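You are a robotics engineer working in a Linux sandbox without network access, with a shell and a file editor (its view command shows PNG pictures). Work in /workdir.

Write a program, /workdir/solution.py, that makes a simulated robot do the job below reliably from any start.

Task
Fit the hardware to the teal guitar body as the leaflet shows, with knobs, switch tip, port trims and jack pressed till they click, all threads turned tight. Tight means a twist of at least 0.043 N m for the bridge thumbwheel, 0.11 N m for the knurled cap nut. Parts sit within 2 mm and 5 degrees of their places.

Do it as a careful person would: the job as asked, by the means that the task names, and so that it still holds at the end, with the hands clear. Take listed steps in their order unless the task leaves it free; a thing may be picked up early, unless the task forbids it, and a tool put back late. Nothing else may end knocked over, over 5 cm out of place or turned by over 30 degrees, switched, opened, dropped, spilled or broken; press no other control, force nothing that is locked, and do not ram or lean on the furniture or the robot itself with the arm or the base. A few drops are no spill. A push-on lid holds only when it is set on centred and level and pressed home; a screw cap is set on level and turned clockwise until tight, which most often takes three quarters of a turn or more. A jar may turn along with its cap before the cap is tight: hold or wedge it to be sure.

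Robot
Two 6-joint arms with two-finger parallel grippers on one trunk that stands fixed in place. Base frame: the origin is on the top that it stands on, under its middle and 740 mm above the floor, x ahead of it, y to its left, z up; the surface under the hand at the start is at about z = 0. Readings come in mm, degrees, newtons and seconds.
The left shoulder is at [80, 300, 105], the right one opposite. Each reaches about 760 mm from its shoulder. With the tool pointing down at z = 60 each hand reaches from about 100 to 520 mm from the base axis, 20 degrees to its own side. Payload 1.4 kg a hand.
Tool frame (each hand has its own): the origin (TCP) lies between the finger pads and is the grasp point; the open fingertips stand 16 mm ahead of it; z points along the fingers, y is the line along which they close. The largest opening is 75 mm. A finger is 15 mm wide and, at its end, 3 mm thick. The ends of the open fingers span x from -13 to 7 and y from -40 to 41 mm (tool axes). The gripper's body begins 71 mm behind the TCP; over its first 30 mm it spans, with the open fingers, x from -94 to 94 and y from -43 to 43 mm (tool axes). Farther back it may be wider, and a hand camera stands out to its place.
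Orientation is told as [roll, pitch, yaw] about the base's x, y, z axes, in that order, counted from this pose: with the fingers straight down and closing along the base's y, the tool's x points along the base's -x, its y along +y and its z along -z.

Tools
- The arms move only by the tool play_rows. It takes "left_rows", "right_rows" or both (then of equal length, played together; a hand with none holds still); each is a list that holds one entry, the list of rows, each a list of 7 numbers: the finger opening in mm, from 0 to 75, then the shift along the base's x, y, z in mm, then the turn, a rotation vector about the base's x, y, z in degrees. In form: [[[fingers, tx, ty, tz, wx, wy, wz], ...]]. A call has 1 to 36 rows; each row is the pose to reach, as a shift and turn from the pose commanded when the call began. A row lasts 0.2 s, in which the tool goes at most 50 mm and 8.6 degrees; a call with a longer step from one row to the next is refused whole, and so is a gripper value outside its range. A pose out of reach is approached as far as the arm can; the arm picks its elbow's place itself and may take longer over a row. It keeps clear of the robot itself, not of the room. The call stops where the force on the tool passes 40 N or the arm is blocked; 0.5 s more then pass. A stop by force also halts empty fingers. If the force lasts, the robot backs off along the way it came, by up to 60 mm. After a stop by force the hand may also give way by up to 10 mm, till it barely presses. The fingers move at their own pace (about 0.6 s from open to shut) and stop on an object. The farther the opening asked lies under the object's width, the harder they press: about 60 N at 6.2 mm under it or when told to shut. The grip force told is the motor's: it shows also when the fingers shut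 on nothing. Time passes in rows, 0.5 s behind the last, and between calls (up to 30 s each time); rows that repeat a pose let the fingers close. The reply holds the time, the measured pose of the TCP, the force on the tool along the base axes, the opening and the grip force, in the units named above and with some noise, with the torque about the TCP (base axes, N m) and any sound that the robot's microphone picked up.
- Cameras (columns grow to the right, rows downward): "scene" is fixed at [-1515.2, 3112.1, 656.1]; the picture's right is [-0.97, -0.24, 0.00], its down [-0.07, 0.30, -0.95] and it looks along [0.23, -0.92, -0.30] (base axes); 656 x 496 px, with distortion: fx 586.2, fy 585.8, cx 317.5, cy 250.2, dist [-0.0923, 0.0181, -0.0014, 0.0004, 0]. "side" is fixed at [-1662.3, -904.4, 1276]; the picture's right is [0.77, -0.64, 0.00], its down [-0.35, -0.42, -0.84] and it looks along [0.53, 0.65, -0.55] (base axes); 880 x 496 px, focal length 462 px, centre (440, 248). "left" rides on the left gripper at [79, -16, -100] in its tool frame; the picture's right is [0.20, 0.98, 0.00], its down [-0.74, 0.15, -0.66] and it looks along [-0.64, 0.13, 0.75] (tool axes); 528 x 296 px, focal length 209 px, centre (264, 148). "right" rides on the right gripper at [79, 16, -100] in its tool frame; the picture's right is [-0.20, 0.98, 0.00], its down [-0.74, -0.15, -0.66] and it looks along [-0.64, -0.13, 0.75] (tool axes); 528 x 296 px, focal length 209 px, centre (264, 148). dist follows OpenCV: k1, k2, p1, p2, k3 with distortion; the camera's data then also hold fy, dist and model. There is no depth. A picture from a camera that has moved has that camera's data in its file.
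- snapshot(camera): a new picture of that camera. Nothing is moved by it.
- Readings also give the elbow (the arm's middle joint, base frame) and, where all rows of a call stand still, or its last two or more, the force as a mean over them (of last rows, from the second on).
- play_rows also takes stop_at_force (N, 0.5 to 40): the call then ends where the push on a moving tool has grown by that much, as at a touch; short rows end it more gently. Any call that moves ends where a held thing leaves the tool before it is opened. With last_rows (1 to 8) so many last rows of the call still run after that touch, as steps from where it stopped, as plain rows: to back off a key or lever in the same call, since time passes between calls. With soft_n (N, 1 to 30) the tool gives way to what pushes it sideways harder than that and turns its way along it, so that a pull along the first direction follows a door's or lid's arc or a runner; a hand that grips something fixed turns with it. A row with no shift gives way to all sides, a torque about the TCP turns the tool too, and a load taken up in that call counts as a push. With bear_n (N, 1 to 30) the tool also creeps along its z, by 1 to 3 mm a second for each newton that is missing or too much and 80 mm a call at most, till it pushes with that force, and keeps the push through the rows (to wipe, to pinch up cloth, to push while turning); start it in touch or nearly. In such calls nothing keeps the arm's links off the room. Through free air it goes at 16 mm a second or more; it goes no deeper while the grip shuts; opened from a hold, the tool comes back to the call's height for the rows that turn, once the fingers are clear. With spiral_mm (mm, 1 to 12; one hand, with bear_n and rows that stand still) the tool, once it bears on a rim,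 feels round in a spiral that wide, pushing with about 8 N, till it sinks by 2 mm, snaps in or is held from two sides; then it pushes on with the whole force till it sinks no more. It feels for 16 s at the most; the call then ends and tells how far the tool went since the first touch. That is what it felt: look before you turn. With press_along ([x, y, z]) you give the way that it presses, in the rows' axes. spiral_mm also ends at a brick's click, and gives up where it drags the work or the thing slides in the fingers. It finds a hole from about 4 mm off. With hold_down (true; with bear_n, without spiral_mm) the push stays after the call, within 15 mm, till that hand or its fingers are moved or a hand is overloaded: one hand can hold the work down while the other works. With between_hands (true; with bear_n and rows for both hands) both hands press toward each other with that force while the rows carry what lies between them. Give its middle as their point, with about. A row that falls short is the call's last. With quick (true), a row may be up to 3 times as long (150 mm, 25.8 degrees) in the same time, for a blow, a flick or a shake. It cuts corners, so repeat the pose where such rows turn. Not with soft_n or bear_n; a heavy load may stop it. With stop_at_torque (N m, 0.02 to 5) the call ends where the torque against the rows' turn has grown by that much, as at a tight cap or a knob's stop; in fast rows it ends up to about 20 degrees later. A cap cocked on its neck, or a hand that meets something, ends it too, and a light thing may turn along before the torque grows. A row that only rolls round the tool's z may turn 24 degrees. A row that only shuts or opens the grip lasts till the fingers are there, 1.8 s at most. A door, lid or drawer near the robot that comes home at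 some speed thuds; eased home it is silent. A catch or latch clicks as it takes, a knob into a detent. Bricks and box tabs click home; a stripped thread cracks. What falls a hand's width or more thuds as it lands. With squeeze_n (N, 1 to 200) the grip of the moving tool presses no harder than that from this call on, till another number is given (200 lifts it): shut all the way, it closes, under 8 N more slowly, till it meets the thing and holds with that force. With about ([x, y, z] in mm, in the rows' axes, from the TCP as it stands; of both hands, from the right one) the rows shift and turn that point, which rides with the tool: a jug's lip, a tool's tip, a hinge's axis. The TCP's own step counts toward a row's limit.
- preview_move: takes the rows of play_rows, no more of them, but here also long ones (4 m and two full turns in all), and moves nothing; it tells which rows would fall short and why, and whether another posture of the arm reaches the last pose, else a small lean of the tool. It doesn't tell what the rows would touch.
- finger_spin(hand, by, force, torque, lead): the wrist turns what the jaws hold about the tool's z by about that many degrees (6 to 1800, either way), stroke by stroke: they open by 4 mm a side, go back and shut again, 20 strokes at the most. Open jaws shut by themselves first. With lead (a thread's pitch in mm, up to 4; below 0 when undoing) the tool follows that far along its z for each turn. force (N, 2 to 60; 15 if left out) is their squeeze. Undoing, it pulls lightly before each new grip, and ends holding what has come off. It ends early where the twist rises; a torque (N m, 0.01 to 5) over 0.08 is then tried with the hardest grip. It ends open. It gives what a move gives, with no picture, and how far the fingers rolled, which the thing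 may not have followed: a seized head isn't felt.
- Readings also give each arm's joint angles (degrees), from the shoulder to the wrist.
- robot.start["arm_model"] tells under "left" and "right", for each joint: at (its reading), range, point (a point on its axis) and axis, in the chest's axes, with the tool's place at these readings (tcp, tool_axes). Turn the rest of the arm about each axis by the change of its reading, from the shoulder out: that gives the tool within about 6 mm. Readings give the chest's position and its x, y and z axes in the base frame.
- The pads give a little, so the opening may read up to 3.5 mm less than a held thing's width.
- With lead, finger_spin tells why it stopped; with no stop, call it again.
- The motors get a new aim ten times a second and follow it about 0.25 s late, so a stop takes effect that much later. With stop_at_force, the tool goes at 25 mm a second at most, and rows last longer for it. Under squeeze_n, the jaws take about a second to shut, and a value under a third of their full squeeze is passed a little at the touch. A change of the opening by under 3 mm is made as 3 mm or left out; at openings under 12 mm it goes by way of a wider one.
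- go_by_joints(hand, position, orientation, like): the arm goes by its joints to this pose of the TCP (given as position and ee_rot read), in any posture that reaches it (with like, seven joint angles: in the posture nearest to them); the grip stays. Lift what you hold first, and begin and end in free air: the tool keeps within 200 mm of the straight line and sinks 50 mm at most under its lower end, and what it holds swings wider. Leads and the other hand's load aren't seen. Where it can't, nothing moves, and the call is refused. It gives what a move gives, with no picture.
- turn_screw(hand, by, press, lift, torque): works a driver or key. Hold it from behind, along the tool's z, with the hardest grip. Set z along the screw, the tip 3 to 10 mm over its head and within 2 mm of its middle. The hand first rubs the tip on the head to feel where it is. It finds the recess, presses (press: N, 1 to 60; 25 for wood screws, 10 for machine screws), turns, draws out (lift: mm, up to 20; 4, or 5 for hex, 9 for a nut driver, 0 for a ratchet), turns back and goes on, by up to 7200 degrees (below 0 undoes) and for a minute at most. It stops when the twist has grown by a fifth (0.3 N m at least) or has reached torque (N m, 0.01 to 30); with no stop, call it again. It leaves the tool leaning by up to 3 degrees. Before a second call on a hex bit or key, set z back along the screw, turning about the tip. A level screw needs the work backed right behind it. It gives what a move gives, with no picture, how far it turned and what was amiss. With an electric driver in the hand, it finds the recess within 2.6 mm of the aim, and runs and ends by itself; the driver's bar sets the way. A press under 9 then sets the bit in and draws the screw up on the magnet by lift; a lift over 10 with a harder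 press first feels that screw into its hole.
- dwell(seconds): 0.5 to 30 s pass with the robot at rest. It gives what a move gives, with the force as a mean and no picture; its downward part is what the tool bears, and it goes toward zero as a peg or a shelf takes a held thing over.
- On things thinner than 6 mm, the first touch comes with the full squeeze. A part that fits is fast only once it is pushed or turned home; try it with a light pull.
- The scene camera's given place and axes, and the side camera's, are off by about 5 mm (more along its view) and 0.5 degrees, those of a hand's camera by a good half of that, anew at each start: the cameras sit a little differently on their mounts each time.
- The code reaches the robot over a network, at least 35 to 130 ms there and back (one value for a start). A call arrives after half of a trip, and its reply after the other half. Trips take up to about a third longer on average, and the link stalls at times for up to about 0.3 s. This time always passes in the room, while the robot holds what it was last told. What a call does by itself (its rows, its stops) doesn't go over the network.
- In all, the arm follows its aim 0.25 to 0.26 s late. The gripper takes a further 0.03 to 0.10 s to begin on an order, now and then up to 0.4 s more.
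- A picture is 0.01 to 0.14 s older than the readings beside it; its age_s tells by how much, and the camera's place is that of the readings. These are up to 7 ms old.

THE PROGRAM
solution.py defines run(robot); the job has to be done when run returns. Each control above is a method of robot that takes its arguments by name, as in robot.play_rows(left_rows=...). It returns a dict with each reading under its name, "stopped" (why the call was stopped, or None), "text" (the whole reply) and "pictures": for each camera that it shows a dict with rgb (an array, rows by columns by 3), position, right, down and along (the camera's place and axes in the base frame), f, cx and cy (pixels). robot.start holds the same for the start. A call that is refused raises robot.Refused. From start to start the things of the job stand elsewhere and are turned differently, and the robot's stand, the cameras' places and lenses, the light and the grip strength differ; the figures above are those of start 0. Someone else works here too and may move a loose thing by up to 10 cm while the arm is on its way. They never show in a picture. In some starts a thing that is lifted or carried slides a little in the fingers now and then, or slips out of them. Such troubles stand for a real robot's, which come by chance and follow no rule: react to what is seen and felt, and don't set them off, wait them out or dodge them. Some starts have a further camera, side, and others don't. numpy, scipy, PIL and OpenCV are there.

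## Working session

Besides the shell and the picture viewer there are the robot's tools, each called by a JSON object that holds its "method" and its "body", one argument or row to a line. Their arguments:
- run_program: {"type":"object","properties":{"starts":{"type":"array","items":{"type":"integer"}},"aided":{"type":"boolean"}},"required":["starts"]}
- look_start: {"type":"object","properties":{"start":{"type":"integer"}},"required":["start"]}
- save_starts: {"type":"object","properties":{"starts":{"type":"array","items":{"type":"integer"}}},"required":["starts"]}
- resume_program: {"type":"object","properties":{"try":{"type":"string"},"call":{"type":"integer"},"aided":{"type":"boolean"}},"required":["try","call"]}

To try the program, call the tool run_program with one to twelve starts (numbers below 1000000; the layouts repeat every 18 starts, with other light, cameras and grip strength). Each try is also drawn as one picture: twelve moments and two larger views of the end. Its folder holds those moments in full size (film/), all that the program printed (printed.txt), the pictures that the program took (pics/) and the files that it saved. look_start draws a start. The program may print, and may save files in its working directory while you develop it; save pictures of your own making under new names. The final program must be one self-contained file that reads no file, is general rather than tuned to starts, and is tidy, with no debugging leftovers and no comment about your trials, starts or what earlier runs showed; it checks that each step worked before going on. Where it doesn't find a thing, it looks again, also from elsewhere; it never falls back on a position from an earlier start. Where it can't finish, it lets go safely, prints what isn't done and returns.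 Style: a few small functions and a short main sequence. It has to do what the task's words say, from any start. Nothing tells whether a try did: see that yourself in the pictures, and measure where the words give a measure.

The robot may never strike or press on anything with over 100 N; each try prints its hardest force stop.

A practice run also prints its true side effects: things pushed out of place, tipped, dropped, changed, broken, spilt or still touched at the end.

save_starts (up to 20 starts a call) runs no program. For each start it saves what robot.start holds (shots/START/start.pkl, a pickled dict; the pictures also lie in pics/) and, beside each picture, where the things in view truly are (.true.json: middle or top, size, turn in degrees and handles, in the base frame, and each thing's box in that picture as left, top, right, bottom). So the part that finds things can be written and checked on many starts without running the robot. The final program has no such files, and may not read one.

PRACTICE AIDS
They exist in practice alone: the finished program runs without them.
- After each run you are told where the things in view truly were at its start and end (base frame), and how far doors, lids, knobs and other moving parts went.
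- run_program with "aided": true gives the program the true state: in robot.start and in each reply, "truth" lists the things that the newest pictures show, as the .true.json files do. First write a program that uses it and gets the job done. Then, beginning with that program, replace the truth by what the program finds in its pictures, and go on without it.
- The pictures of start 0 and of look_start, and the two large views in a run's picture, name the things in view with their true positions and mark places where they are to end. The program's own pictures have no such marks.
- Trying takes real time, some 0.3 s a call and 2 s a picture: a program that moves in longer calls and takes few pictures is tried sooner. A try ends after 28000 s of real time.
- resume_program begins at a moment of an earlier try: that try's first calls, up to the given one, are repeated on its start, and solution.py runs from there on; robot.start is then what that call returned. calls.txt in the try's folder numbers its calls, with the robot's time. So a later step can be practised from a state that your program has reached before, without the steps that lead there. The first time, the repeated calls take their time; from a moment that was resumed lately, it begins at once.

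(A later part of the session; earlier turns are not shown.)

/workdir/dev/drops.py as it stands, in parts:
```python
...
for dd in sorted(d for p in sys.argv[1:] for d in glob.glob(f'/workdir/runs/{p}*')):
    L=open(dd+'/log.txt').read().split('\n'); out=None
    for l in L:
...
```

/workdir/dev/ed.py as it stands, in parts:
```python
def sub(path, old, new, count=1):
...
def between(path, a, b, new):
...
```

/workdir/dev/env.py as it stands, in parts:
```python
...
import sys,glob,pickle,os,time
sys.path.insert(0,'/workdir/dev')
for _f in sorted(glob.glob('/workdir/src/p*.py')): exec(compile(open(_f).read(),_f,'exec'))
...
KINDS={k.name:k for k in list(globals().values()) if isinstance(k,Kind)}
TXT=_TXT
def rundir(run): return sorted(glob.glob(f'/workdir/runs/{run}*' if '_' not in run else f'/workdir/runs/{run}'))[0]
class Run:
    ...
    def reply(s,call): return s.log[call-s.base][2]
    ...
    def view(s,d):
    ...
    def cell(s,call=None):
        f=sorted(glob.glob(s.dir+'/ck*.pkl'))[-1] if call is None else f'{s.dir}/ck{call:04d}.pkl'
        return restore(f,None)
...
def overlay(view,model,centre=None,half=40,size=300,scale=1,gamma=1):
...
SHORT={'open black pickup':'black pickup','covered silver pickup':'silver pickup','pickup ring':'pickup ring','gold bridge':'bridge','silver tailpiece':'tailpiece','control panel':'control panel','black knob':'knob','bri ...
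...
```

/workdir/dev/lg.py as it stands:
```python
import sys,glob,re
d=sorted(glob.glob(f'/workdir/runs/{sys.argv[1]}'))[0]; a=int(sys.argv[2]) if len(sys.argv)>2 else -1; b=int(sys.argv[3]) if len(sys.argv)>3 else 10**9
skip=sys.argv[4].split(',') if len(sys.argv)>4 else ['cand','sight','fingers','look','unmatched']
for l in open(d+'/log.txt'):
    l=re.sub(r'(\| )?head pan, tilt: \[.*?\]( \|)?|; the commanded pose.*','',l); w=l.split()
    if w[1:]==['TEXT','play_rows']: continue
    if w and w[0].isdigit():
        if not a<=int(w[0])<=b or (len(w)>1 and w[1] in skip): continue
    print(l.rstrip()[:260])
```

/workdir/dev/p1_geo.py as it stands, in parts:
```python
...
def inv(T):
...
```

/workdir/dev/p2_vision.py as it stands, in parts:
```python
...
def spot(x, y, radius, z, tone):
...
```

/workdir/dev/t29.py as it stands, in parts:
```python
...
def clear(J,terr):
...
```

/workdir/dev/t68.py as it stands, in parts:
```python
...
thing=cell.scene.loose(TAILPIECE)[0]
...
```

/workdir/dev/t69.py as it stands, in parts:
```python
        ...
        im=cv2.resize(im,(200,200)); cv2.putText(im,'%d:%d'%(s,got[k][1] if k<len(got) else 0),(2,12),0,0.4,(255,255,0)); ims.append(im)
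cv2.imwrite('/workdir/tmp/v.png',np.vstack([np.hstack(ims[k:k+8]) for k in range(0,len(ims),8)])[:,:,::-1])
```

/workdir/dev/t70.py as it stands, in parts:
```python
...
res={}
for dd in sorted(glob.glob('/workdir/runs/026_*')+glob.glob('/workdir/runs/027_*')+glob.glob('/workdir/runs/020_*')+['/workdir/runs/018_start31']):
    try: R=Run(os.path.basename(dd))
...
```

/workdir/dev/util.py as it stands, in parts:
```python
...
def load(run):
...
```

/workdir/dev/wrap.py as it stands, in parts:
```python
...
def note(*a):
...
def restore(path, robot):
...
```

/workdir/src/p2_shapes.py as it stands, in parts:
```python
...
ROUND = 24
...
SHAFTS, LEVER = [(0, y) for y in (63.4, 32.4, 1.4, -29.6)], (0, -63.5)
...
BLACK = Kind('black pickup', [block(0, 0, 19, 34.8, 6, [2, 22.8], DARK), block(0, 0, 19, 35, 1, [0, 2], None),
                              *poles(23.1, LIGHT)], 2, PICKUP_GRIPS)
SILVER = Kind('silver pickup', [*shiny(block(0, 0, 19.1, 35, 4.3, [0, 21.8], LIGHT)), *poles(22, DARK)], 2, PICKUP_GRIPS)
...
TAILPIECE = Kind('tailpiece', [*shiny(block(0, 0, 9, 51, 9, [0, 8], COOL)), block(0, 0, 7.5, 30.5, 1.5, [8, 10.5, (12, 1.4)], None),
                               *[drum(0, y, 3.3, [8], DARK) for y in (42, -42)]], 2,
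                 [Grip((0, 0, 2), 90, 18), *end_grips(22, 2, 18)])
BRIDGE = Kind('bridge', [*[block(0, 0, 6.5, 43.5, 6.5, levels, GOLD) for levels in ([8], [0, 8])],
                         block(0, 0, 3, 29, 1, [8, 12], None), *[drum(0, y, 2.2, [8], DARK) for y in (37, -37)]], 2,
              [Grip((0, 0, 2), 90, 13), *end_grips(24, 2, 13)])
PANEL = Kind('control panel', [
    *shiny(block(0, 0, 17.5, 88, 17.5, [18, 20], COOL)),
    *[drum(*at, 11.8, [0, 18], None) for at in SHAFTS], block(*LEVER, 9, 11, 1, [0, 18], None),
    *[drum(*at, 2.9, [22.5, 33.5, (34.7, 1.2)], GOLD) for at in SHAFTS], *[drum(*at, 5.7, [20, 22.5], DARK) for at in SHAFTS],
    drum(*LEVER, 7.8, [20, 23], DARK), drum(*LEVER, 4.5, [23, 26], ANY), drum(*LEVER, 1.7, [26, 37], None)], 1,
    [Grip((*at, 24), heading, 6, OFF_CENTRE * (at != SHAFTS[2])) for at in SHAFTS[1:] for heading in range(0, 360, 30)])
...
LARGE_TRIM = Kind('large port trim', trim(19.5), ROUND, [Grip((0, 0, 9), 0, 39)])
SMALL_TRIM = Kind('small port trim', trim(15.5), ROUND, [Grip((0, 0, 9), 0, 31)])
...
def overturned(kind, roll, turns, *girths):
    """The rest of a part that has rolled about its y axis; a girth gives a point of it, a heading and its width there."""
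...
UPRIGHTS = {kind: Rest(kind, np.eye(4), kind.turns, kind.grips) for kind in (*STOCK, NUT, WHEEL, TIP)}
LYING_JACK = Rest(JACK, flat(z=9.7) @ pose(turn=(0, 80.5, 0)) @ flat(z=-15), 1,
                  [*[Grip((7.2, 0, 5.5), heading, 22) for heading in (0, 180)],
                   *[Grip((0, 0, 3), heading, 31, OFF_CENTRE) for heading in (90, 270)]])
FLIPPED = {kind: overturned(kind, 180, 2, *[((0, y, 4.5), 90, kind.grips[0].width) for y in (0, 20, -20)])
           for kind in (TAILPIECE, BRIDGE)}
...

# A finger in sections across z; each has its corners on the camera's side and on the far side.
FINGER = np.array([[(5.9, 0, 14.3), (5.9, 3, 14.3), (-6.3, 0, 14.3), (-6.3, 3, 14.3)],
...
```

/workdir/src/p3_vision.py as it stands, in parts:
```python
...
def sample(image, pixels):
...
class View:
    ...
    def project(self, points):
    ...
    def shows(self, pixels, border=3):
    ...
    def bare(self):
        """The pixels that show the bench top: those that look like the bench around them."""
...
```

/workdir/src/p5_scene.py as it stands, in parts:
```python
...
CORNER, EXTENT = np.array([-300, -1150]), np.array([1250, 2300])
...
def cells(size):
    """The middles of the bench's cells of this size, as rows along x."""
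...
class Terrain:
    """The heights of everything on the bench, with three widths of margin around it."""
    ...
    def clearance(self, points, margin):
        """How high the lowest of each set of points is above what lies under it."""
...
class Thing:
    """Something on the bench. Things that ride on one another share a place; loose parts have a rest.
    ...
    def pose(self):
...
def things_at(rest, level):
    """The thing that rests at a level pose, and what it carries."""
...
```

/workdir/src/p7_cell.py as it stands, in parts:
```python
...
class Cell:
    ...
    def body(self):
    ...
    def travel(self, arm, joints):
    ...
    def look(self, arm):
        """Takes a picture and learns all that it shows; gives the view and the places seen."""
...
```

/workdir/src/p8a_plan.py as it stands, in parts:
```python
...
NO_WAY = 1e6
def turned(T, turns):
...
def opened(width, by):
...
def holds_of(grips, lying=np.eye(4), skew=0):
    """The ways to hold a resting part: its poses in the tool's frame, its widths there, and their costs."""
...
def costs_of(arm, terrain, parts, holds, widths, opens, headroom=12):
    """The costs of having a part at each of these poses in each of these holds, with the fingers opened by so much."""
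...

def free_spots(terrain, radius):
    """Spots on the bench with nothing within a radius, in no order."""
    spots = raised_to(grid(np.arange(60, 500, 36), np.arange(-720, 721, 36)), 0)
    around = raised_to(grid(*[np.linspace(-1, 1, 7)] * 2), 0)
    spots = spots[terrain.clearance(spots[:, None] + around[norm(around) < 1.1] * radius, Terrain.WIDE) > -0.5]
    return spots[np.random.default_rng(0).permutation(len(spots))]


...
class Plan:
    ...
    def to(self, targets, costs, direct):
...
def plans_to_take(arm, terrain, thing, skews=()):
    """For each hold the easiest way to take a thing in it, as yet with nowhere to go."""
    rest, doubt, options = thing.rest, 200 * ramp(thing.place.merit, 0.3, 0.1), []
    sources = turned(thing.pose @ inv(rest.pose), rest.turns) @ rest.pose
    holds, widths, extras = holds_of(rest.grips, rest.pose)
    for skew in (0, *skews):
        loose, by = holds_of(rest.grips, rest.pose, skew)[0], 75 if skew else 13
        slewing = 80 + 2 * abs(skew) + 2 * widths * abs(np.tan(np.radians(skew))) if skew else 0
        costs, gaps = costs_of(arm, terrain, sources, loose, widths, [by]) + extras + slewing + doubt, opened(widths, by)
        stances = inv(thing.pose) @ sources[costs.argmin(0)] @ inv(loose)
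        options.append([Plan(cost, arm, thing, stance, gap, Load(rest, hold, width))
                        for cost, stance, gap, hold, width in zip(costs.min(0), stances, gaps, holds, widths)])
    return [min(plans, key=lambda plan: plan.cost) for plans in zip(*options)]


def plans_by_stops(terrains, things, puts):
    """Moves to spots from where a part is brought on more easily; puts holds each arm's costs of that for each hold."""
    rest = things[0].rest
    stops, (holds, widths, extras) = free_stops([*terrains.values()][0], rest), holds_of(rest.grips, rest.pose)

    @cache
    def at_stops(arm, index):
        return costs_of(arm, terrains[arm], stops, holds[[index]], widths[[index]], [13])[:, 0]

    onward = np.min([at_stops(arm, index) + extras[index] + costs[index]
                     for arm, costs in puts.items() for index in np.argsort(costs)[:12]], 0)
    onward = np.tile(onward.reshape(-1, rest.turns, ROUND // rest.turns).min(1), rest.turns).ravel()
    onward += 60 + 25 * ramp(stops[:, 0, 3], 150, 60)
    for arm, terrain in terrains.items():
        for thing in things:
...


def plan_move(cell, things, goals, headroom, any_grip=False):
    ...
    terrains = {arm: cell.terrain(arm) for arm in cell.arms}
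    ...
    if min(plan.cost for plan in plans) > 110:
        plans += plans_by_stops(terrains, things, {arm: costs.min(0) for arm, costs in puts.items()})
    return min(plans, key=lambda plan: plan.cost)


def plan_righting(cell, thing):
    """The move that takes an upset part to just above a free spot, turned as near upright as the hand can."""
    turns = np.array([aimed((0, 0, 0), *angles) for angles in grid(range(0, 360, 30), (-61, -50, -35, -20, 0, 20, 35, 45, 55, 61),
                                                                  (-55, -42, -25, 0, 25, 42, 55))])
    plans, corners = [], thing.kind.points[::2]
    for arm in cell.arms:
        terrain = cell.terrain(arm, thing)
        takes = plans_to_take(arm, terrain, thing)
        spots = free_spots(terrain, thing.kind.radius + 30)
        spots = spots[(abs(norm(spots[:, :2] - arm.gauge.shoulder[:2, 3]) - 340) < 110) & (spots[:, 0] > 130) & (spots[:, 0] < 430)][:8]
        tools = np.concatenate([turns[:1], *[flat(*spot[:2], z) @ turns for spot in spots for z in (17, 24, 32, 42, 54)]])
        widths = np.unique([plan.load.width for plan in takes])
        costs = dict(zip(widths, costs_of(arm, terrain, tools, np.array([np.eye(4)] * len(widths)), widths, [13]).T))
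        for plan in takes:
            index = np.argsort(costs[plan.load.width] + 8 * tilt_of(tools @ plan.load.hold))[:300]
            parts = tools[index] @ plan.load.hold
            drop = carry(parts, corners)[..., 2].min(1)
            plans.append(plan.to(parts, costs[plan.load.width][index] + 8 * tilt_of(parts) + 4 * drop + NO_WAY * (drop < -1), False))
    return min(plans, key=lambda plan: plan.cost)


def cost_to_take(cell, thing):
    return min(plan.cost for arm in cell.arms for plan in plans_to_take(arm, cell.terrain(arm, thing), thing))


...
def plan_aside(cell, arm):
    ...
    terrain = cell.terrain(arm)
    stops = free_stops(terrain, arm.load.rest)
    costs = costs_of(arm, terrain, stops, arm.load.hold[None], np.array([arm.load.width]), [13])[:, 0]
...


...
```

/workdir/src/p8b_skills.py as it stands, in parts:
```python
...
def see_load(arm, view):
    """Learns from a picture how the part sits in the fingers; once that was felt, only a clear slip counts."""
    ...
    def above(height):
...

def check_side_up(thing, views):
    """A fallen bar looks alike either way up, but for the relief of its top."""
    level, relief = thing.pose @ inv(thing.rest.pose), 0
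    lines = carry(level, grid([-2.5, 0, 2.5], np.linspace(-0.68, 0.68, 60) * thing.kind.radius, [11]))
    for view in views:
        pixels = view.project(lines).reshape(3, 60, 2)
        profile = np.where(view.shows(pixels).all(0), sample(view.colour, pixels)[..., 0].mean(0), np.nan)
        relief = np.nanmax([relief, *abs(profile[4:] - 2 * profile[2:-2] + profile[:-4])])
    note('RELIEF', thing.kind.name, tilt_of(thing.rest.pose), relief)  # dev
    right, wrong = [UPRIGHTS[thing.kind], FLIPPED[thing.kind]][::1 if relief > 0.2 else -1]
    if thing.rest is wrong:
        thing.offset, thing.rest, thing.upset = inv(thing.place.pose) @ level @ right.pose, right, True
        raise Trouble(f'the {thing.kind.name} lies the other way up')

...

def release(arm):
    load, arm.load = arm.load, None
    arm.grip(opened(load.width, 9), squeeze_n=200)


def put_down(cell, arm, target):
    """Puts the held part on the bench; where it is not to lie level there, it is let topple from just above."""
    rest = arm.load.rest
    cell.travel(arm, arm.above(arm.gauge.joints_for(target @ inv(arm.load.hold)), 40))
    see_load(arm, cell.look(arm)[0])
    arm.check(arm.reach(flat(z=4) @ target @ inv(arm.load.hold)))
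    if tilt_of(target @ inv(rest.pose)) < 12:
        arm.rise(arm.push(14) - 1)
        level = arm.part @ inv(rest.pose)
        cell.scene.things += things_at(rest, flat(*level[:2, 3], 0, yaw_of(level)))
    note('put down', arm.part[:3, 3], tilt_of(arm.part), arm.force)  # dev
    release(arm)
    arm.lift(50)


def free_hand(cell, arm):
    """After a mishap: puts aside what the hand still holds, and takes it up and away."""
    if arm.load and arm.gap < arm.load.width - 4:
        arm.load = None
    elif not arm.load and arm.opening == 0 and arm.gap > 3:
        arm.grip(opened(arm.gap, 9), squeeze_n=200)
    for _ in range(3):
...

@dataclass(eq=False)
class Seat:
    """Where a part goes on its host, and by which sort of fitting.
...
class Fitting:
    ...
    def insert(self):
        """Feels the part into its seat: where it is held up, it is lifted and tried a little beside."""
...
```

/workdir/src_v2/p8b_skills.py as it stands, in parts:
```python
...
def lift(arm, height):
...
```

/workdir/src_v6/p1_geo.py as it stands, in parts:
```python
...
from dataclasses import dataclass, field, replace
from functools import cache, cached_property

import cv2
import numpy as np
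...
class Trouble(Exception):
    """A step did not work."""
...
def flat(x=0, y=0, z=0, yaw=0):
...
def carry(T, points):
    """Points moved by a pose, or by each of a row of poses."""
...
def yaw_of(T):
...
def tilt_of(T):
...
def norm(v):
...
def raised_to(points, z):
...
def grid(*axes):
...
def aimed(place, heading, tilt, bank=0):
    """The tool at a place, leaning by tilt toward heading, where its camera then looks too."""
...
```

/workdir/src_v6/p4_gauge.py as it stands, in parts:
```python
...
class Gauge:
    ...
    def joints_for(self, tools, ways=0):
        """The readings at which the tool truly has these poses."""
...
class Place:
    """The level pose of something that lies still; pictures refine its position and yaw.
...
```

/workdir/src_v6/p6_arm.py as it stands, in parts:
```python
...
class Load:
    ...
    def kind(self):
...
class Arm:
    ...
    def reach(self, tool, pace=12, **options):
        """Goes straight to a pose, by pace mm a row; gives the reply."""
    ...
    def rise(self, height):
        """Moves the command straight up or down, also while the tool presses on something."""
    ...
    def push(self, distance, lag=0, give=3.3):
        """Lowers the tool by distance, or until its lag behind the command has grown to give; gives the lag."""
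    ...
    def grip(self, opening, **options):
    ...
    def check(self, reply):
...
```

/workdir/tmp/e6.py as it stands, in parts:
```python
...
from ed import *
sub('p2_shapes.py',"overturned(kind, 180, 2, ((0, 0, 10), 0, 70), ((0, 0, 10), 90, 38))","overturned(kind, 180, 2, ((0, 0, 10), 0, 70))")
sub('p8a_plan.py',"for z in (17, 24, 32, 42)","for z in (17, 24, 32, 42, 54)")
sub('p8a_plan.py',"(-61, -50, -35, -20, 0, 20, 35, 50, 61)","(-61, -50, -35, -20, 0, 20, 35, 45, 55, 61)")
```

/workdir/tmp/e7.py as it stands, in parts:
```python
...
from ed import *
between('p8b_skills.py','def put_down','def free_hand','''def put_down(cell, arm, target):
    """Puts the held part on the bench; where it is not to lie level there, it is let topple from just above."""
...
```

```bash
cd /workdir; python3 dev/lg.py 028_start77 255 360 look,sight,cand,new,unmatched,judged,focus,load,push,fingers,gone | cut -c1-220; python3 dev/lg.py 028_start77 641 700 look,sight,cand,new,unmatched,judged,focus,load,push,fingers,gone | cut -c1-260 | head -24;  python3 dev/lg.py 028_start78 440 500 look,sight,cand,new,unmatched,judged,focus,load,push,fingers,gone | cut -c1-220
```

```text
257 at grasp [0.51 0.38 -0.17 -0.22 0.03 -0.09]
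258 gripped 69.5 70 [-3.80 -2.50 0.10]
261 SLIP 0.00 0.50 [2.21 -0.01 1.27 0.28 7.38 -0.50]
262 put down [276.3 -398.0 37.3] 75.5 [-1.00 0.30 -0.20]
270 HUNT silver pickup 2 0.90 [277.9 -437.1 22.0] 180.0 180.0 True
270 TRUTH after silver pickup (((293.0 -440.0 12.0) 0 91.0))
270 PLAN silver pickup right 877.9 False 41.0 58.3 [277.9 -437.1 22.0] 75 180.0 86.1
275 at grasp [-0.11 0.44 0.14 0.00 0.01 -0.36]
276 gripped 69.5 70 [0.60 1.90 0.00]
281 put down [313.3 -464.7 40.8] 86.3 [-0.70 0.70 -0.90]
289 HUNT silver pickup 2 0.84 [290.7 -458.7 22.0] 180.0 180.0 True
289 TRUTH after silver pickup (((306.0 -462.0 12.0) 180 -176.0))
289 PLAN silver pickup right 891.7 False 47.0 50.0 [290.7 -458.7 22.0] 75 180.0 83.0
295 at grasp [0.25 0.03 0.26 0.06 -0.05 0.13]
296 gripped 69.5 70 [0.40 -1.60 1.20]
301 put down [276.2 -431.6 37.8] 83.2 [0.70 1.70 0.10]
309 HUNT silver pickup 2 0.90 [323.9 -405.8 22.0] 180.0 180.0 True
309 TRUTH after silver pickup (((338.0 -409.0 12.0) 180 29.0))
309 PLAN silver pickup right 878.0 False 41.0 58.3 [323.9 -405.8 22.0] 75 180.0 86.1
315 at grasp [-0.02 -0.10 0.46 -0.22 0.15 0.03]
316 gripped 69.5 70 [0.60 -0.50 -0.80]
320 put down [241.8 -573.5 39.7] 86.0 [1.30 0.70 0.20]
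321 TEXT play_rows heard: thud
322 TEXT play_rows heard: thud
340 HUNT silver pickup 8 0.08 [200.7 -549.4 22.0] 180.0 180.0 True
340 TRUTH after silver pickup (((295.0 -515.0 -571.0) 47 -173.0))
641 DROP bridge seat [0.43 47.2 28.0] [342.4 259.1 66.0]
644 PRINT Mishap: injected slip.
650 HUNT bridge 2 0.64 [343.6 296.2 44.5] 90.0 90.0 True
650 TRUTH after bridge (((352.0 289.0 45.0) 90 87.0))
650 PLAN bridge right 1000353.3 False 54.0 55.0 [343.6 296.2 44.5] 25 90.0 35.0
656 SHOVE bridge 55.0 ([-61.0 1.21 0.00])
683 HUNT bridge 8 0.56 [285.9 291.6 40.0] 20.4 0.00 True
683 TRUTH after bridge (((297.0 290.0 45.0) 90 87.0))
683 PLAN bridge left 999996.0 False 20.4 0.00 [285.9 291.6 40.0] 26 20.4 0.00
684 TEXT play_rows left hand out of reach, approached as far as the arm can: row 14 (row 14: joint 6 at its end (1 is at the shoulder); short by 9.0 mm and 7.0 degrees)
684 PRINT Mishap: the left arm fell short.
684 PLAN bridge left 999996.0 False 20.4 0.00 [285.9 291.6 40.0] 26 20.4 0.00
685 TEXT play_rows left hand out of reach, approached as far as the arm can: row 3 (row 3: joint 6 at its end (1 is at the shoulder); short by 4.0 mm and 5.0 degrees)
685 PRINT Mishap: the left arm fell short.
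685 PLAN bridge left 999996.0 False 20.4 0.00 [285.9 291.6 40.0] 26 20.4 0.00
686 TEXT play_rows left hand out of reach, approached as far as the arm can: row 3 (row 3: joint 6 at its end (1 is at the shoulder); short by 3.0 mm and 5.0 degrees)
686 PRINT Mishap: the left arm fell short.
686 PLAN bridge left 999996.0 False 20.4 0.00 [285.9 291.6 40.0] 26 20.4 0.00
687 TEXT play_rows left hand out of reach, approached as far as the arm can: row 3 (row 3: joint 6 at its end (1 is at the shoulder); short by 3.0 mm and 5.0 degrees)
687 PRINT Mishap: the left arm fell short.
687 PLAN bridge left 999996.0 False 20.4 0.00 [285.9 291.6 40.0] 26 20.4 0.00
688 TEXT play_rows left hand out of reach, approached as far as the arm can: row 3 (row 3: joint 6 at its end (1 is at the shoulder); short by 2.0 mm and 5.0 degrees)
688 PRINT Mishap: the left arm fell short.
688 PLAN bridge left 999996.0 False 20.4 0.00 [285.9 291.6 40.0] 26 20.4 0.00
446 HUNT tailpiece 8 0.54 [390.0 552.0 9.00] 90.0 90.0 True
446 TRUTH after tailpiece (((400.0 551.0 9.00) 90 75.0))
446 PLAN tailpiece left 371.1 False 14.0 55.0 [390.0 552.0 9.00] 25 90.0 35.0
451 RELIEF tailpiece 90.0 0.70
452 at grasp [-0.27 0.53 -0.13 0.11 -0.02 0.14]
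453 gripped 11.3 12 [-2.80 -1.00 -0.60]
457 put down [174.6 577.6 16.2] 35.1 [0.30 -1.00 0.80]
465 HUNT tailpiece 2 0.90 [201.8 584.6 0.00] 0.00 0.00 False
465 TRUTH after tailpiece (((210.0 586.0 6.00) 180 -163.0))
465 PLAN tailpiece left 0.13 True 0.00 0.00 [201.8 584.6 0.00] 31 0.00 0.00
470 RELIEF tailpiece 0.00 0.04
470 PRINT Mishap: the tailpiece lies the other way up.
471 PLAN tailpiece left 897.3 False 28.0 61.0 [201.9 582.9 12.0] 31 180.0 91.0
475 RELIEF tailpiece 180.0 0.03
476 at grasp [-0.32 0.47 -0.14 -0.23 0.27 -0.02]
477 gripped 17.0 18 [-1.50 -1.50 -0.60]
481 put down [175.9 576.1 55.2] 91.2 [0.40 -0.70 0.00]
```

```bash
cd /workdir; cat > dev/t74.py <<'EOF'
import sys; sys.path.insert(0,'/workdir/dev')
from env import *
import re
def relief(view,T,kind):
    out=[]
    if T[2,2]<0: T=T@pose((0,0,kind.height),(0,180,0))
    for x in (-9.5,9.5):
        pixels = view.project(carry(T, grid(x+np.array([-1.5, 0, 1.5]), np.linspace(-0.68, 0.68, 60) * kind.radius, [kind.height-1]))).reshape(3, 60, 2)
        profile = np.where(view.shows(pixels).all(0), sample(view.colour, pixels)[..., 0].mean(0), np.nan)
        out.append(np.nanmax(np.r_[abs(profile[6:] - 2 * profile[3:-3] + profile[:-6]),0]))
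    return max(out)
res={}; ims=[]
for dd in sorted(glob.glob('/workdir/runs/026_*')+glob.glob('/workdir/runs/028_*')+glob.glob('/workdir/runs/027_*')):
    R=Run(os.path.basename(dd))
    L=open(dd+'/log.txt').read().split('\n')
    for i,l in enumerate(L):
        m=re.match(r'(\d+) PLAN (silver pickup) ',l)
        if not m: continue
        c=int(m[1]); kind=KINDS[m[2]]; out=[]; tilt=None
        for d in [d for d in R.dumps if c<d['call']<c+12 and not d['load']][:2]:
            ts=[t for t in d['things'] if t[0]==m[2] and t[2]]
            if not ts or norm(ts[0][1][:3,3]-d['tool'][:3,3])>120: continue
            tr=[t['tilt'] for t in R.reply(d['call']).get('truth') or [] if SHORT.get(t['name'])==m[2] and 'tilt' in t]
            tilt=tr[0] if tr else tilt; v=R.view(d)
            out.append(round(float(relief(v,ts[0][1],kind)),2))
        if len(out)==2:
            res.setdefault((m[2],tilt),[]).append(out)
            if max(out)<0.35: im=cv2.resize(overlay(v,None,ts[0][1][:3,3],50,200),(200,200)); cv2.putText(im,'%s:%d t%s %.2f'%(dd[-2:],c,tilt,max(out)),(2,12),0,0.45,(255,255,0)); ims.append(im)
for k,v in res.items(): print(k,sorted(v,key=max))
ims=ims[:16]; ims+=[np.zeros((200,200,3),np.uint8)]*(-len(ims)%8)
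cv2.imwrite('/workdir/tmp/v.png',np.vstack([np.hstack(ims[k:k+8]) for k in range(0,len(ims),8)])[:,:,::-1])
# bench extent
for run in ('028_start77','028_start78','028_start80','028_start74'):
    cell=restore(sorted(glob.glob(rundir(run)+'/ck*.pkl'))[-1],None); c=cells(10)[cv2.erode(np.uint8(cell.scene.bare),np.ones((3,3)))>0]
    print(run,cell.body.pose[:2,3],c.min(0),c.max(0))
EOF
python3 dev/t74.py
```

```text
('silver pickup', 0) [[0.93, 0.53], [0.83, 0.99], [0.8, 1.06], [0.75, 1.06], [0.95, 1.07], [0.9, 1.11], [1.08, 1.13], [1.07, 1.13], [1.15, 1.15], [0.94, 1.17], [0.93, 1.19], [0.98, 1.2], [0.93, 1.21], [1.05, 1.25], [1.11, 1.25], [0.97, 1.27], [1.18, 1.27], [1.01, 1.27], [0.92, 1.28], [1.09, 1.29], [1.13, 1.29], [1.12, 1.32], [1.24, 1.32], [1.13, 1.33], [1.15, 1.34], [1.14, 1.35], [1.0, 1.35], [1.09, 1.36], [1.2, 1.37], [1.19, 1.38], [1.1, 1.38], [1.11, 1.53], [1.28, 1.54], [1.24, 1.54], [1.46, 1.57], [1.53, 1.58], [1.52, 1.65], [1.4, 1.66], [1.55, 1.68], [1.43, 1.69], [1.41, 1.69], [1.5, 1.72], [1.56, 1.77], [1.52, 1.77], [1.47, 1.77], [1.57, 1.79], [1.77, 1.86], [1.69, 1.88]]
('silver pickup', 18) [[0.53, 0.51], [0.93, 0.94], [0.92, 0.95], [0.95, 0.85], [0.95, 0.96], [0.85, 0.96], [0.96, 0.93], [0.94, 0.97], [0.97, 0.88], [0.96, 0.98], [0.98, 0.82], [0.82, 1.01], [1.01, 0.95]]
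('silver pickup', 90) [[0.14, 0.12], [0.15, 0.14], [0.15, 0.14], [0.15, 0.16], [0.11, 0.16], [0.18, 0.15], [0.19, 0.15], [0.19, 0.13], [0.13, 0.2], [0.2, 0.18], [0.19, 0.23], [0.24, 0.19], [0.26, 0.19], [0.71, 0.1]]
('silver pickup', 180) [[0.02, 0.01], [0.02, 0.03]]
('silver pickup', 9) [[1.31, 1.55]]
028_start77 [341.52 211.36] [ -295. -1145.] [ 945. 1145.]
028_start78 [340.83 307.74] [ -295. -1145.] [945. 985.]
028_start80 [ 360.21 -287.6 ] [-165. -975.] [735. 425.]
028_start74 [355.7   13.99] [-295. -685.] [735. 915.]
```

View /workdir/tmp/v.png

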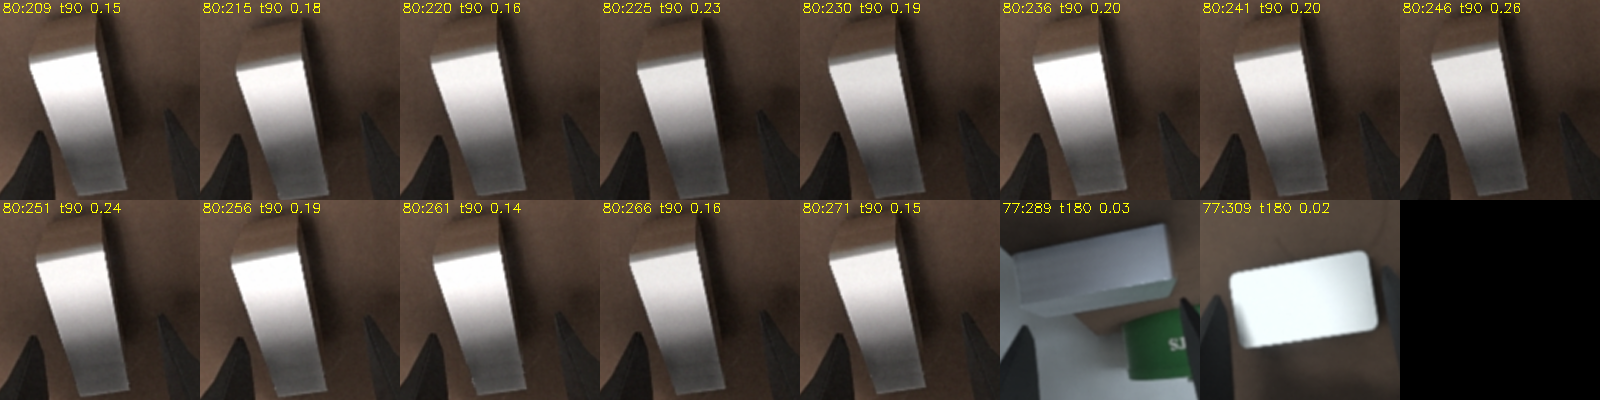

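View /workdir/runs/028_start77/film.png

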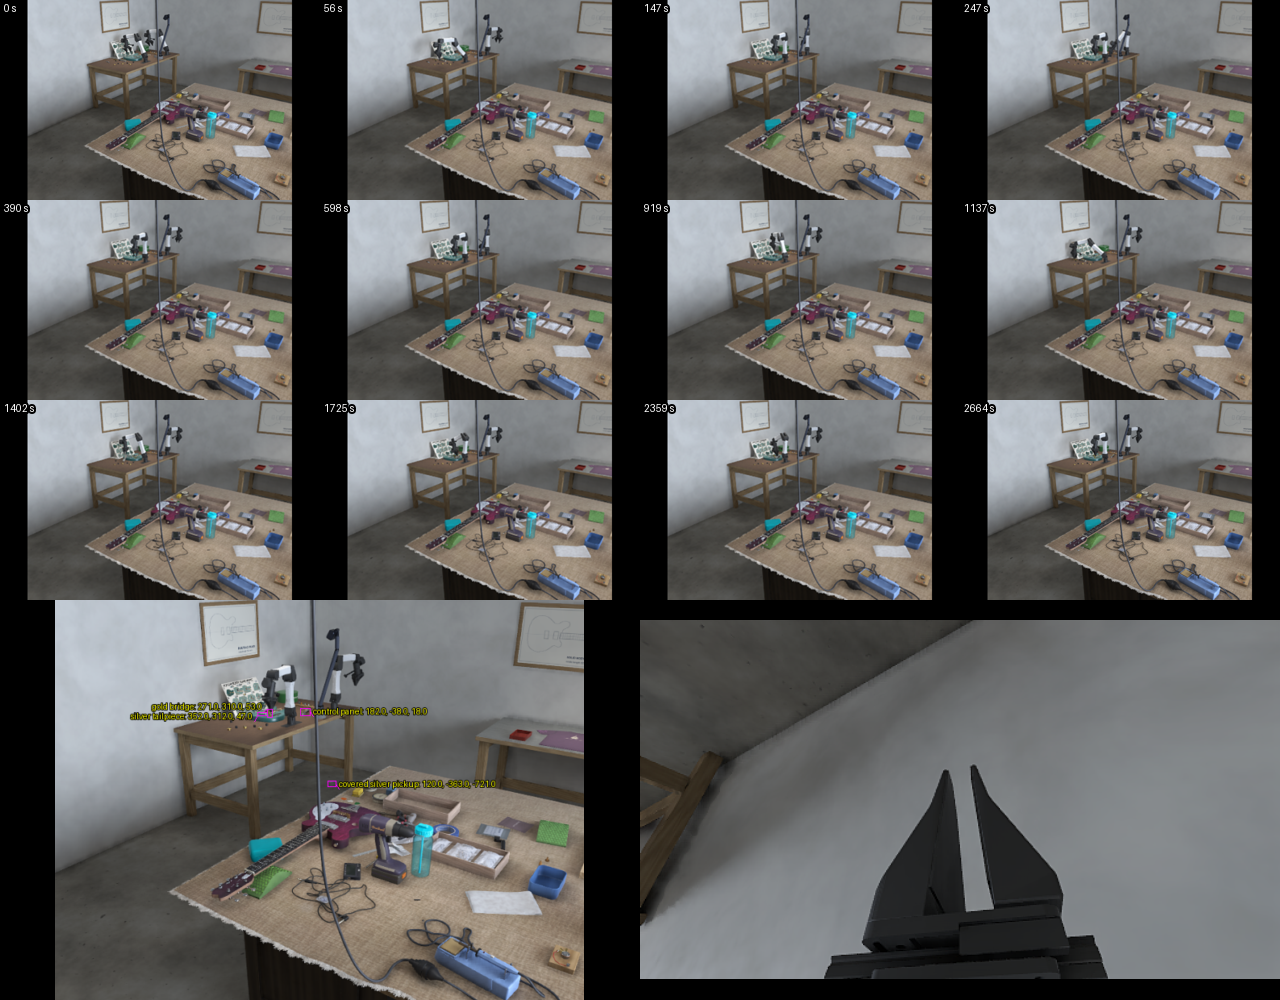

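```bash
cd /workdir; cat > tmp/e8.py <<'EOF'
import sys; sys.path.insert(0,'/workdir/dev')
from ed import *
between('p8a_plan.py','def free_spots','@dataclass\nclass Plan','''def free_spots(cell, terrain, radius):
    """Spots around the body where the bench was seen and nothing stands within a radius, in no order."""
    spots = raised_to(grid(np.arange(60, 500, 36), np.arange(-720, 721, 36)), 0)
    around = raised_to(grid(*[np.linspace(-1, 1, 7)] * 2), 0)
    around = spots[:, None] + around[norm(around) < 1.1] * radius
    seen = cell.scene.bare[tuple(np.int32((around[..., :2] - CORNER) // 10).T)].mean(0) > 0.8
    spots = spots[seen & (terrain.clearance(around, Terrain.WIDE) > -0.5) & (abs(spots[:, 1] - cell.body.pose[1, 3]) + radius < 660)]
    return spots[np.random.default_rng(0).permutation(len(spots))]


def free_stops(cell, terrain, rest):
    """Poses in which a part could rest on the bench with room for the fingers, in all turns at each spot."""
    spots = free_spots(cell, terrain, rest.kind.radius + 14)[:110]
    if not len(spots):
        raise Trouble('there is no room on the bench')
    return np.concatenate([turned(flat(*spot), ROUND) @ rest.pose for spot in spots])


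''')
sub('p8a_plan.py',"def plans_by_stops(terrains, things, puts):","def plans_by_stops(cell, terrains, things, puts):")
sub('p8a_plan.py',"free_stops([*terrains.values()][0], rest)","free_stops(cell, terrains[cell.arms[0]], rest)")
sub('p8a_plan.py',"plans_by_stops(terrains, things, {","plans_by_stops(cell, terrains, things, {")
sub('p8a_plan.py',"free_stops(terrain, arm.load.rest)","free_stops(cell, terrain, arm.load.rest)")
between('p8a_plan.py','def plan_righting','def cost_to_take','''def plan_righting(cell, thing):
    """The move that takes an upset part to just above a free spot, turned as near upright as the hand can."""
    angles = grid(range(0, 360, 30), (-61, -50, -35, -20, 0, 20, 35, 45, 55, 61), (-55, -42, 0, 42, 55))
    turns, heights, plans = np.array([aimed((0, 0, 0), *three) for three in angles]), np.array([17, 23, 29, 36, 44, 54]), []
    for arm in cell.arms:
        terrain = cell.terrain(arm, thing)
        takes, spots = plans_to_take(arm, terrain, thing), free_spots(cell, terrain, thing.kind.radius + 20)
        spots = spots[np.argsort(abs(norm(spots - arm.gauge.shoulder[:3, 3]) - 370) + 0.5 * abs(spots[:, 0] - 300))[:24:3]]
        tools = np.array([[flat(*spot[:2], z) @ turns for z in heights] for spot in spots]).reshape(-1, 4, 4)
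        for width in {plan.load.width for plan in takes if len(spots)}:
            costs = costs_of(arm, terrain, tools, np.eye(4)[None], np.array([width]), [13]).reshape(len(spots), len(heights), -1)
            for plan in [plan for plan in takes if plan.load.width == width]:
                parts = turns @ plan.load.hold
                drops = heights[:, None] + carry(parts, thing.kind.points)[..., 2].min(1)
                total = costs + 8 * tilt_of(parts) + 3 * abs(angles[:, 2]) + 10 * abs(drops) + NO_WAY * (drops < -1)
                plans.append(plan.to(tools[[total.argmin()]] @ plan.load.hold, total.min(keepdims=True), False))
    if not plans:
        raise Trouble('there is no room on the bench')
    return min(plans, key=lambda plan: plan.cost)


''')
between('p2_shapes.py','FLIPPED = {','# A finger in sections','''FLIPPED = {**{kind: overturned(kind, 180, 2, ((0, 0, 10), 0, 70)) for kind in (BLACK, SILVER)},
           **{kind: overturned(kind, 180, 2, *[((0, y, 4.5), 90, kind.grips[0].width) for y in (0, 20, -20)])
              for kind in (TAILPIECE, BRIDGE)}}
RESTS = [
    *UPRIGHTS.values(), LYING_JACK, *FLIPPED.values(),
    *[overturned(kind, 90, 1, ((0, 0, 11), 0, 70), ((-5, 0, 11), 90, 22)) for kind in (BLACK, SILVER)],
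    *[overturned(kind, 90, 1, *[((0, y, 6), 90, 12) for y in (0, 20, -20)]) for kind in (TAILPIECE, BRIDGE)],
    *[overturned(PANEL, roll, 1, *[((*at, 30), 0, 6) for at in SHAFTS[1:]]) for roll in (71, -71)],
    *[overturned(kind, 73, 1, ((0, 0, 13.5), 0, 2 * kind.radius)) for kind in (LARGE_TRIM, SMALL_TRIM)],
    *[overturned(kind, 180, ROUND, ((0, 0, 4), 0, 2 * kind.radius - 6.4)) for kind in (LARGE_TRIM, SMALL_TRIM)]]

''')
between('p8b_skills.py','def check_side_up','    note(\'RELIEF','''def check_side_up(thing, views):
    """A fallen bar or pickup looks much the same either way up, but for the relief along its top."""
    kind, level, relief = thing.kind, thing.pose @ inv(thing.rest.pose), 0
    for view, x in product(views, (9.5, -9.5) if kind in (BLACK, SILVER) else (0,)):
        lines = grid((x - 2, x, x + 2), np.linspace(-0.68, 0.68, 60) * kind.radius, [kind.height - 1])
        pixels = view.project(carry(level, lines)).reshape(3, 60, 2)
        profile = np.where(view.shows(pixels).all(0), sample(view.colour, pixels)[..., 0].mean(0), np.nan)
        relief = np.nanmax([relief, *abs(profile[4:] - 2 * profile[2:-2] + profile[:-4])])
''')
sub('p8b_skills.py',"[UPRIGHTS[thing.kind], FLIPPED[thing.kind]][::1","[UPRIGHTS[kind], FLIPPED[kind]][::1")
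sub('p8b_skills.py',"f'the {thing.kind.name} lies the other way up'","f'the {kind.name} lies the other way up'")
sub('p1_geo.py',"from functools import cache, cached_property\n","from functools import cache, cached_property\nfrom itertools import product\n")
between('p8b_skills.py','def put_down','def free_hand','''def put_down(cell, arm, target):
    """Puts the held part on the bench; where it is not to lie level there, it is let topple and the hand draws back."""
    rest, tool = arm.load.rest, target @ inv(arm.load.hold)
    cell.travel(arm, arm.above(arm.gauge.joints_for(tool), 40))
    see_load(arm, cell.look(arm)[0])
    if tilt_of(target @ inv(rest.pose)) < 12:
        arm.check(arm.reach(flat(z=4) @ target @ inv(arm.load.hold)))
        arm.rise(arm.push(14) - 1)
        level = arm.part @ inv(rest.pose)
        cell.scene.things += things_at(rest, flat(*level[:2, 3], 0, yaw_of(level)))
        release(arm)
    else:
        arm.check(arm.reach(flat(z=2) @ tool, 8))
        release(arm, 75)
        with suppress(Trouble):
            arm.reach(flat(z=8) @ tool @ flat(z=-45), 8)
    note('put down', target[:3, 3], tilt_of(target), arm.force)  # dev
    arm.lift(50)


''')
sub('p8b_skills.py',"""def release(arm):
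    load, arm.load = arm.load, None
    arm.grip(opened(load.width, 9), squeeze_n=200)""","""def release(arm, by=9):
    load, arm.load = arm.load, None
    arm.grip(opened(load.width, by), squeeze_n=200)""")
EOF
python3 tmp/e8.py; python3 dev/t73.py; cat > dev/t75.py <<'EOF'
import sys; sys.path.insert(0,'/workdir/dev')
from env import *
for dd in sorted(glob.glob('/workdir/runs/026_*')):
    cell=restore(sorted(glob.glob(dd+'/ck*.pkl'))[0],None); t=cell.terrain(cell.arms[0]); out=[]
    for r in (24,54,102):
        n=len(free_spots(cell,t,r)); b=cell.scene.bare.copy(); cell.scene.bare[:]=True; m=len(free_spots(cell,t,r)); cell.scene.bare[:]=b; out.append((n,m))
    print(dd[-2:],cell.body.pose[:2,3],out)
EOF
python3 dev/t75.py
```

```text
[346.68 -89.23  37.93]
silver pickup      0 z0 left cost 10 w 38 pick lean 0 put lean 0 bank 0 z 29 tilt 0 pitch 0 drop -1 3.1s
silver pickup      0 z38 right cost 10 w 38 pick lean 0 put lean 0 bank 0 z 29 tilt 0 pitch 0 drop -1 2.6s
control panel      0 z0 left cost 40 w 6 pick lean 0 put lean 0 bank 0 z 44 tilt 0 pitch 0 drop 4 8.7s
control panel      0 z38 right cost 40 w 6 pick lean 0 put lean 0 bank 0 z 44 tilt 0 pitch 0 drop 4 9.0s
jack               0 z0 left cost 20 w 22 pick lean 0 put lean 0 bank 0 z 36 tilt 0 pitch 0 drop 2 1.3s
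jack               0 z38 right cost 20 w 22 pick lean 0 put lean 0 bank 0 z 36 tilt 0 pitch 0 drop 2 1.1s
jack              80 z0 left cost 230 w 22 pick lean 20 put lean 45 bank 0 z 29 tilt 16 pitch 0 drop -0 2.2s
jack              80 z38 left cost 171 w 22 pick lean 43 put lean 35 bank 0 z 36 tilt 3 pitch -0 drop 4 2.4s
black pickup     180 z0 left cost 928 w 70 pick lean 47 put lean 50 bank 0 z 36 tilt 83 pitch -0 drop 9 1.6s
black pickup     180 z38 right cost 890 w 70 pick lean 41 put lean 45 bank 0 z 29 tilt 94 pitch 0 drop 1 1.6s
silver pickup    180 z0 left cost 928 w 70 pick lean 47 put lean 50 bank 0 z 36 tilt 83 pitch -0 drop 8 1.5s
silver pickup    180 z38 right cost 892 w 70 pick lean 41 put lean 45 bank 0 z 29 tilt 94 pitch 0 drop 1 1.6s
tailpiece        180 z0 left cost 804 w 18 pick lean 47 put lean 61 bank 0 z 54 tilt 72 pitch -72 drop -1 1.7s
tailpiece        180 z38 right cost 728 w 18 pick lean 54 put lean 61 bank 0 z 54 tilt 65 pitch -65 drop 0 1.5s
bridge           180 z0 left cost 851 w 13 pick lean 47 put lean 50 bank 0 z 54 tilt 83 pitch -83 drop 3 1.6s
bridge           180 z38 right cost 781 w 13 pick lean 54 put lean 50 bank 0 z 54 tilt 76 pitch -76 drop 3 1.4s
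black pickup      90 z0 left cost 333 w 70 pick lean 20 put lean 45 bank 0 z 29 tilt 25 pitch 0 drop 4 2.5s
black pickup      90 z38 left cost 257 w 70 pick lean 43 put lean 35 bank 0 z 29 tilt 12 pitch -0 drop 5 2.6s
silver pickup     90 z0 left cost 333 w 70 pick lean 20 put lean 45 bank 0 z 29 tilt 25 pitch 0 drop 4 3.0s
silver pickup     90 z38 left cost 257 w 70 pick lean 43 put lean 35 bank 0 z 29 tilt 12 pitch -0 drop 5 2.9s
tailpiece         90 z0 left cost 531 w 12 pick lean 10 put lean 55 bank 55 z 23 tilt 35 pitch -6 drop -0 1.7s
tailpiece         90 z38 right cost 534 w 12 pick lean 14 put lean 55 bank 55 z 23 tilt 35 pitch 8 drop 0 1.6s
bridge            90 z0 left cost 538 w 12 pick lean 14 put lean 55 bank 55 z 23 tilt 35 pitch 8 drop -1 1.5s
bridge            90 z38 right cost 538 w 12 pick lean 14 put lean 55 bank 55 z 23 tilt 35 pitch 8 drop -1 1.6s
control panel     71 z0 left cost 196 w 6 pick lean 20 put lean 45 bank 0 z 44 tilt 6 pitch 0 drop 6 1.9s
control panel     71 z38 left cost 116 w 6 pick lean 21 put lean 50 bank -0 z 36 tilt 0 pitch -0 drop 0 2.1s
control panel     71 z0 left cost 116 w 6 pick lean 21 put lean 50 bank 0 z 36 tilt 0 pitch 0 drop 0 2.0s
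control panel     71 z38 right cost 116 w 6 pick lean 21 put lean 50 bank 0 z 36 tilt 0 pitch 0 drop 0 2.0s
large port trim   73 z0 left cost 174 w 39 pick lean 20 put lean 45 bank 0 z 23 tilt 8 pitch 0 drop 1 1.5s
large port trim   73 z38 left cost 91 w 39 pick lean 39 put lean 35 bank 0 z 23 tilt 1 pitch -0 drop -0 1.4s
small port trim   73 z0 left cost 182 w 31 pick lean 20 put lean 45 bank 0 z 23 tilt 8 pitch 0 drop 1 1.4s
small port trim   73 z38 left cost 94 w 31 pick lean 39 put lean 35 bank 0 z 23 tilt 1 pitch -0 drop -0 1.4s
large port trim  180 z0 left cost 891 w 33 pick lean 41 put lean 45 bank 0 z 29 tilt 94 pitch 0 drop 1 1.6s
large port trim  180 z38 left cost 873 w 33 pick lean 41 put lean 45 bank 0 z 29 tilt 94 pitch 0 drop 1 1.5s
small port trim  180 z0 right cost 927 w 25 pick lean 47 put lean 35 bank 0 z 29 tilt 98 pitch -0 drop 2 1.5s
small port trim  180 z38 left cost 866 w 25 pick lean 54 put lean 35 bank 0 z 29 tilt 91 pitch 0 drop 3 1.5s
55 [347.31 -89.7 ] [(200, 200), (84, 84), (21, 21)]
56 [355.95  13.95] [(214, 214), (94, 94), (7, 7)]
57 [ 359.69 -289.72] [(163, 163), (69, 69), (10, 10)]
58 [348.41 209.57] [(150, 150), (54, 54), (9, 9)]
59 [339.06 212.82] [(152, 152), (57, 57), (10, 10)]
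60 [346.81 307.11] [(158, 158), (64, 64), (16, 16)]
61 [343.62 309.44] [(137, 137), (48, 48), (4, 4)]
62 [ 358.57 -288.21] [(151, 151), (61, 61), (14, 14)]
63 [348.19 108.64] [(196, 196), (91, 91), (24, 24)]
64 [ 356.56 -284.29] [(141, 141), (62, 62), (10, 10)]
65 [ 355.32 -287.59] [(148, 148), (58, 58), (4, 4)]
90 [355.53 -89.29] [(204, 204), (82, 82), (5, 5)]
```

```bash
cd /workdir; cat > tmp/e9.py <<'EOF'
import sys; sys.path.insert(0,'/workdir/dev')
from ed import *
sub('p8a_plan.py',"""    spots = free_spots(cell, terrain, rest.kind.radius + 14)[:110]
    if not len(spots):
        raise Trouble('there is no room on the bench')
    return np.concatenate([turned(flat(*spot), ROUND) @ rest.pose for spot in spots])
""","""    spots = free_spots(cell, terrain, rest.kind.radius + 14)[:110]
    return np.reshape([turned(flat(*spot), ROUND) @ rest.pose for spot in spots], (-1, 4, 4))
""")
sub('p8a_plan.py',"""holds_of(rest.grips, rest.pose)

    @cache""","""holds_of(rest.grips, rest.pose)
    if not len(stops):
        return

    @cache""")
sub('p8a_plan.py',"""    stops = free_stops(cell, terrain, arm.load.rest)
""","""    stops = free_stops(cell, terrain, arm.load.rest)
    if not len(stops):
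        raise Trouble('there is no room on the bench')
""")
EOF
python3 tmp/e9.py; cat > dev/t74.py <<'EOF'
import sys; sys.path.insert(0,'/workdir/dev')
from env import *
import re
res={}
for dd in sorted(glob.glob('/workdir/runs/026_*')+glob.glob('/workdir/runs/028_*')):
    R=Run(os.path.basename(dd))
    L=open(dd+'/log.txt').read().split('\n')
    for i,l in enumerate(L):
        m=re.match(r'(\d+) PLAN (silver pickup|black pickup|tailpiece|bridge) ',l)
        if not m: continue
        c=int(m[1]); kind=KINDS[m[2]]; vs=[]; tilt=None
        for d in [d for d in R.dumps if c<d['call']<c+12 and not d['load']][:2]:
            ts=[t for t in d['things'] if t[0]==m[2] and t[2]]
            if not ts or norm(ts[0][1][:3,3]-d['tool'][:3,3])>120: continue
            tr=[t['tilt'] for t in R.reply(d['call']).get('truth') or [] if SHORT.get(t['name'])==m[2] and 'tilt' in t]
            tilt=tr[0] if tr else tilt; vs.append(R.view(d)); T=ts[0][1]
        if len(vs)==2 and abs(T[2,2])>0.8:
            th=Thing(kind,Place(np.eye(4)),T,UPRIGHTS[kind] if T[2,2]>0 else FLIPPED[kind]); TXT.clear()
            with suppress(Trouble): check_side_up(th,vs)
            res.setdefault((m[2],tilt),[]).append(float(TXT[0].split()[-1]))
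for k,v in res.items(): print(k,sorted(v)[:8])
EOF
python3 dev/t74.py; python3 dev/lg.py 026_start57 0 9999 look,sight,cand,new,unmatched,judged,focus,load,push,fingers,gone,line,locate,press,STROKE | grep -n "jack" | head -5; python3 dev/st.py 026 try | cut -c1-250
```

```text
('black pickup', 0) [0.42, 0.69, 0.76, 0.83, 0.86, 0.91, 0.91, 0.95]
('silver pickup', 0) [0.45, 0.53, 0.57, 0.6, 0.62, 0.64, 0.66, 0.73]
('tailpiece', 0) [0.29, 0.53, 0.7, 0.78, 0.79, 0.81, 0.84, 0.85]
('bridge', 0) [0.64, 0.8, 0.83, 0.84, 0.92, 1.04, 1.07, 1.08]
('bridge', 139) [0.1]
('black pickup', 8) [1.1]
('silver pickup', 18) [0.35]
('silver pickup', 180) [0.02, 0.03]
('black pickup', 9) [1.09]
('silver pickup', 9) [0.86]
('tailpiece', 90) [0.76]
('tailpiece', 180) [0.03, 0.05]
193:1198 PLAN jack right 130.7 True 39.0 41.5 [217.6 -665.9] 35
196:1223 PROBE jack 2.44 [0.13 -0.04 -0.99] [-2.74 -3.27 23.4 -0.51 -0.15 -0.15] [0.30 1.00 2.30]
197:1231 TRY jack 0 [0.00 0.00] [0.55 -1.95 20.3 -1.02 0.05 0.22] 21.1 [-1.90 2.00 4.00]
198:1237 TRY jack 1 [-0.27 0.97] [-0.38 -0.60 20.4 -0.42 -0.01 -0.03] 21.1 [1.00 0.50 2.70]
199:1247 TRY jack 2 [-0.15 1.17] [-0.06 -0.39 20.5 -0.48 -0.17 -0.12] 21.1 [-0.10 0.70 4.00]
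black pickup     1 1 1 1 1 1 1 1 1 1 1
silver pickup    3 1 3 1 1 1 1 4(s63:175) 1 1 1
pickup ring      1 1 1 1 1 1 1 1 1 1 1 1 1 1 1 1 1 1 1 1 1 1
tailpiece        1 1 1 1 1 1 1 1 1 1 1
cap nut          1 1 1 1 1 1 1 1 1 1 1 1 2 2 1 1 1 1 1 1 1 1 1 1
thumbwheel       1 1 1 1 1 1 1 1 1 1 1 1 1 1 1 1 1 1 1 1 1 1 1 1
bridge           1 1 1 1 1 1 1 1 1 1 1 1
control panel    1 3 1 6(s58:907) 1 1 3 1 2 1 1 1
switch tip       1 2 1 2 4(s59:1263) 1 1 1 4(s63:982) 1 1 1
knob             1 1 1 1 2 3 1 1 1 1 1 1 2 1 1 1 1 1 1 1 1 1 1 1 1 1 1 1 2 1 1 1 2 1 1 1 1 1 1 1 1 1 1 1 1 1 1 1
jack             1 1 18(s57:1231) 5(s57:1524) 2 1 1 1 1 1 1 1 1
large port trim  1 1 1 1 1 1 1 1 1 1 1 1
small port trim  5(s55:1392) 2 1 1 1 1 1 1 1 1 2 1 2 1 1 1 7(s63:1407) 8(s63:1547) 1 1 1 1 1 2
```

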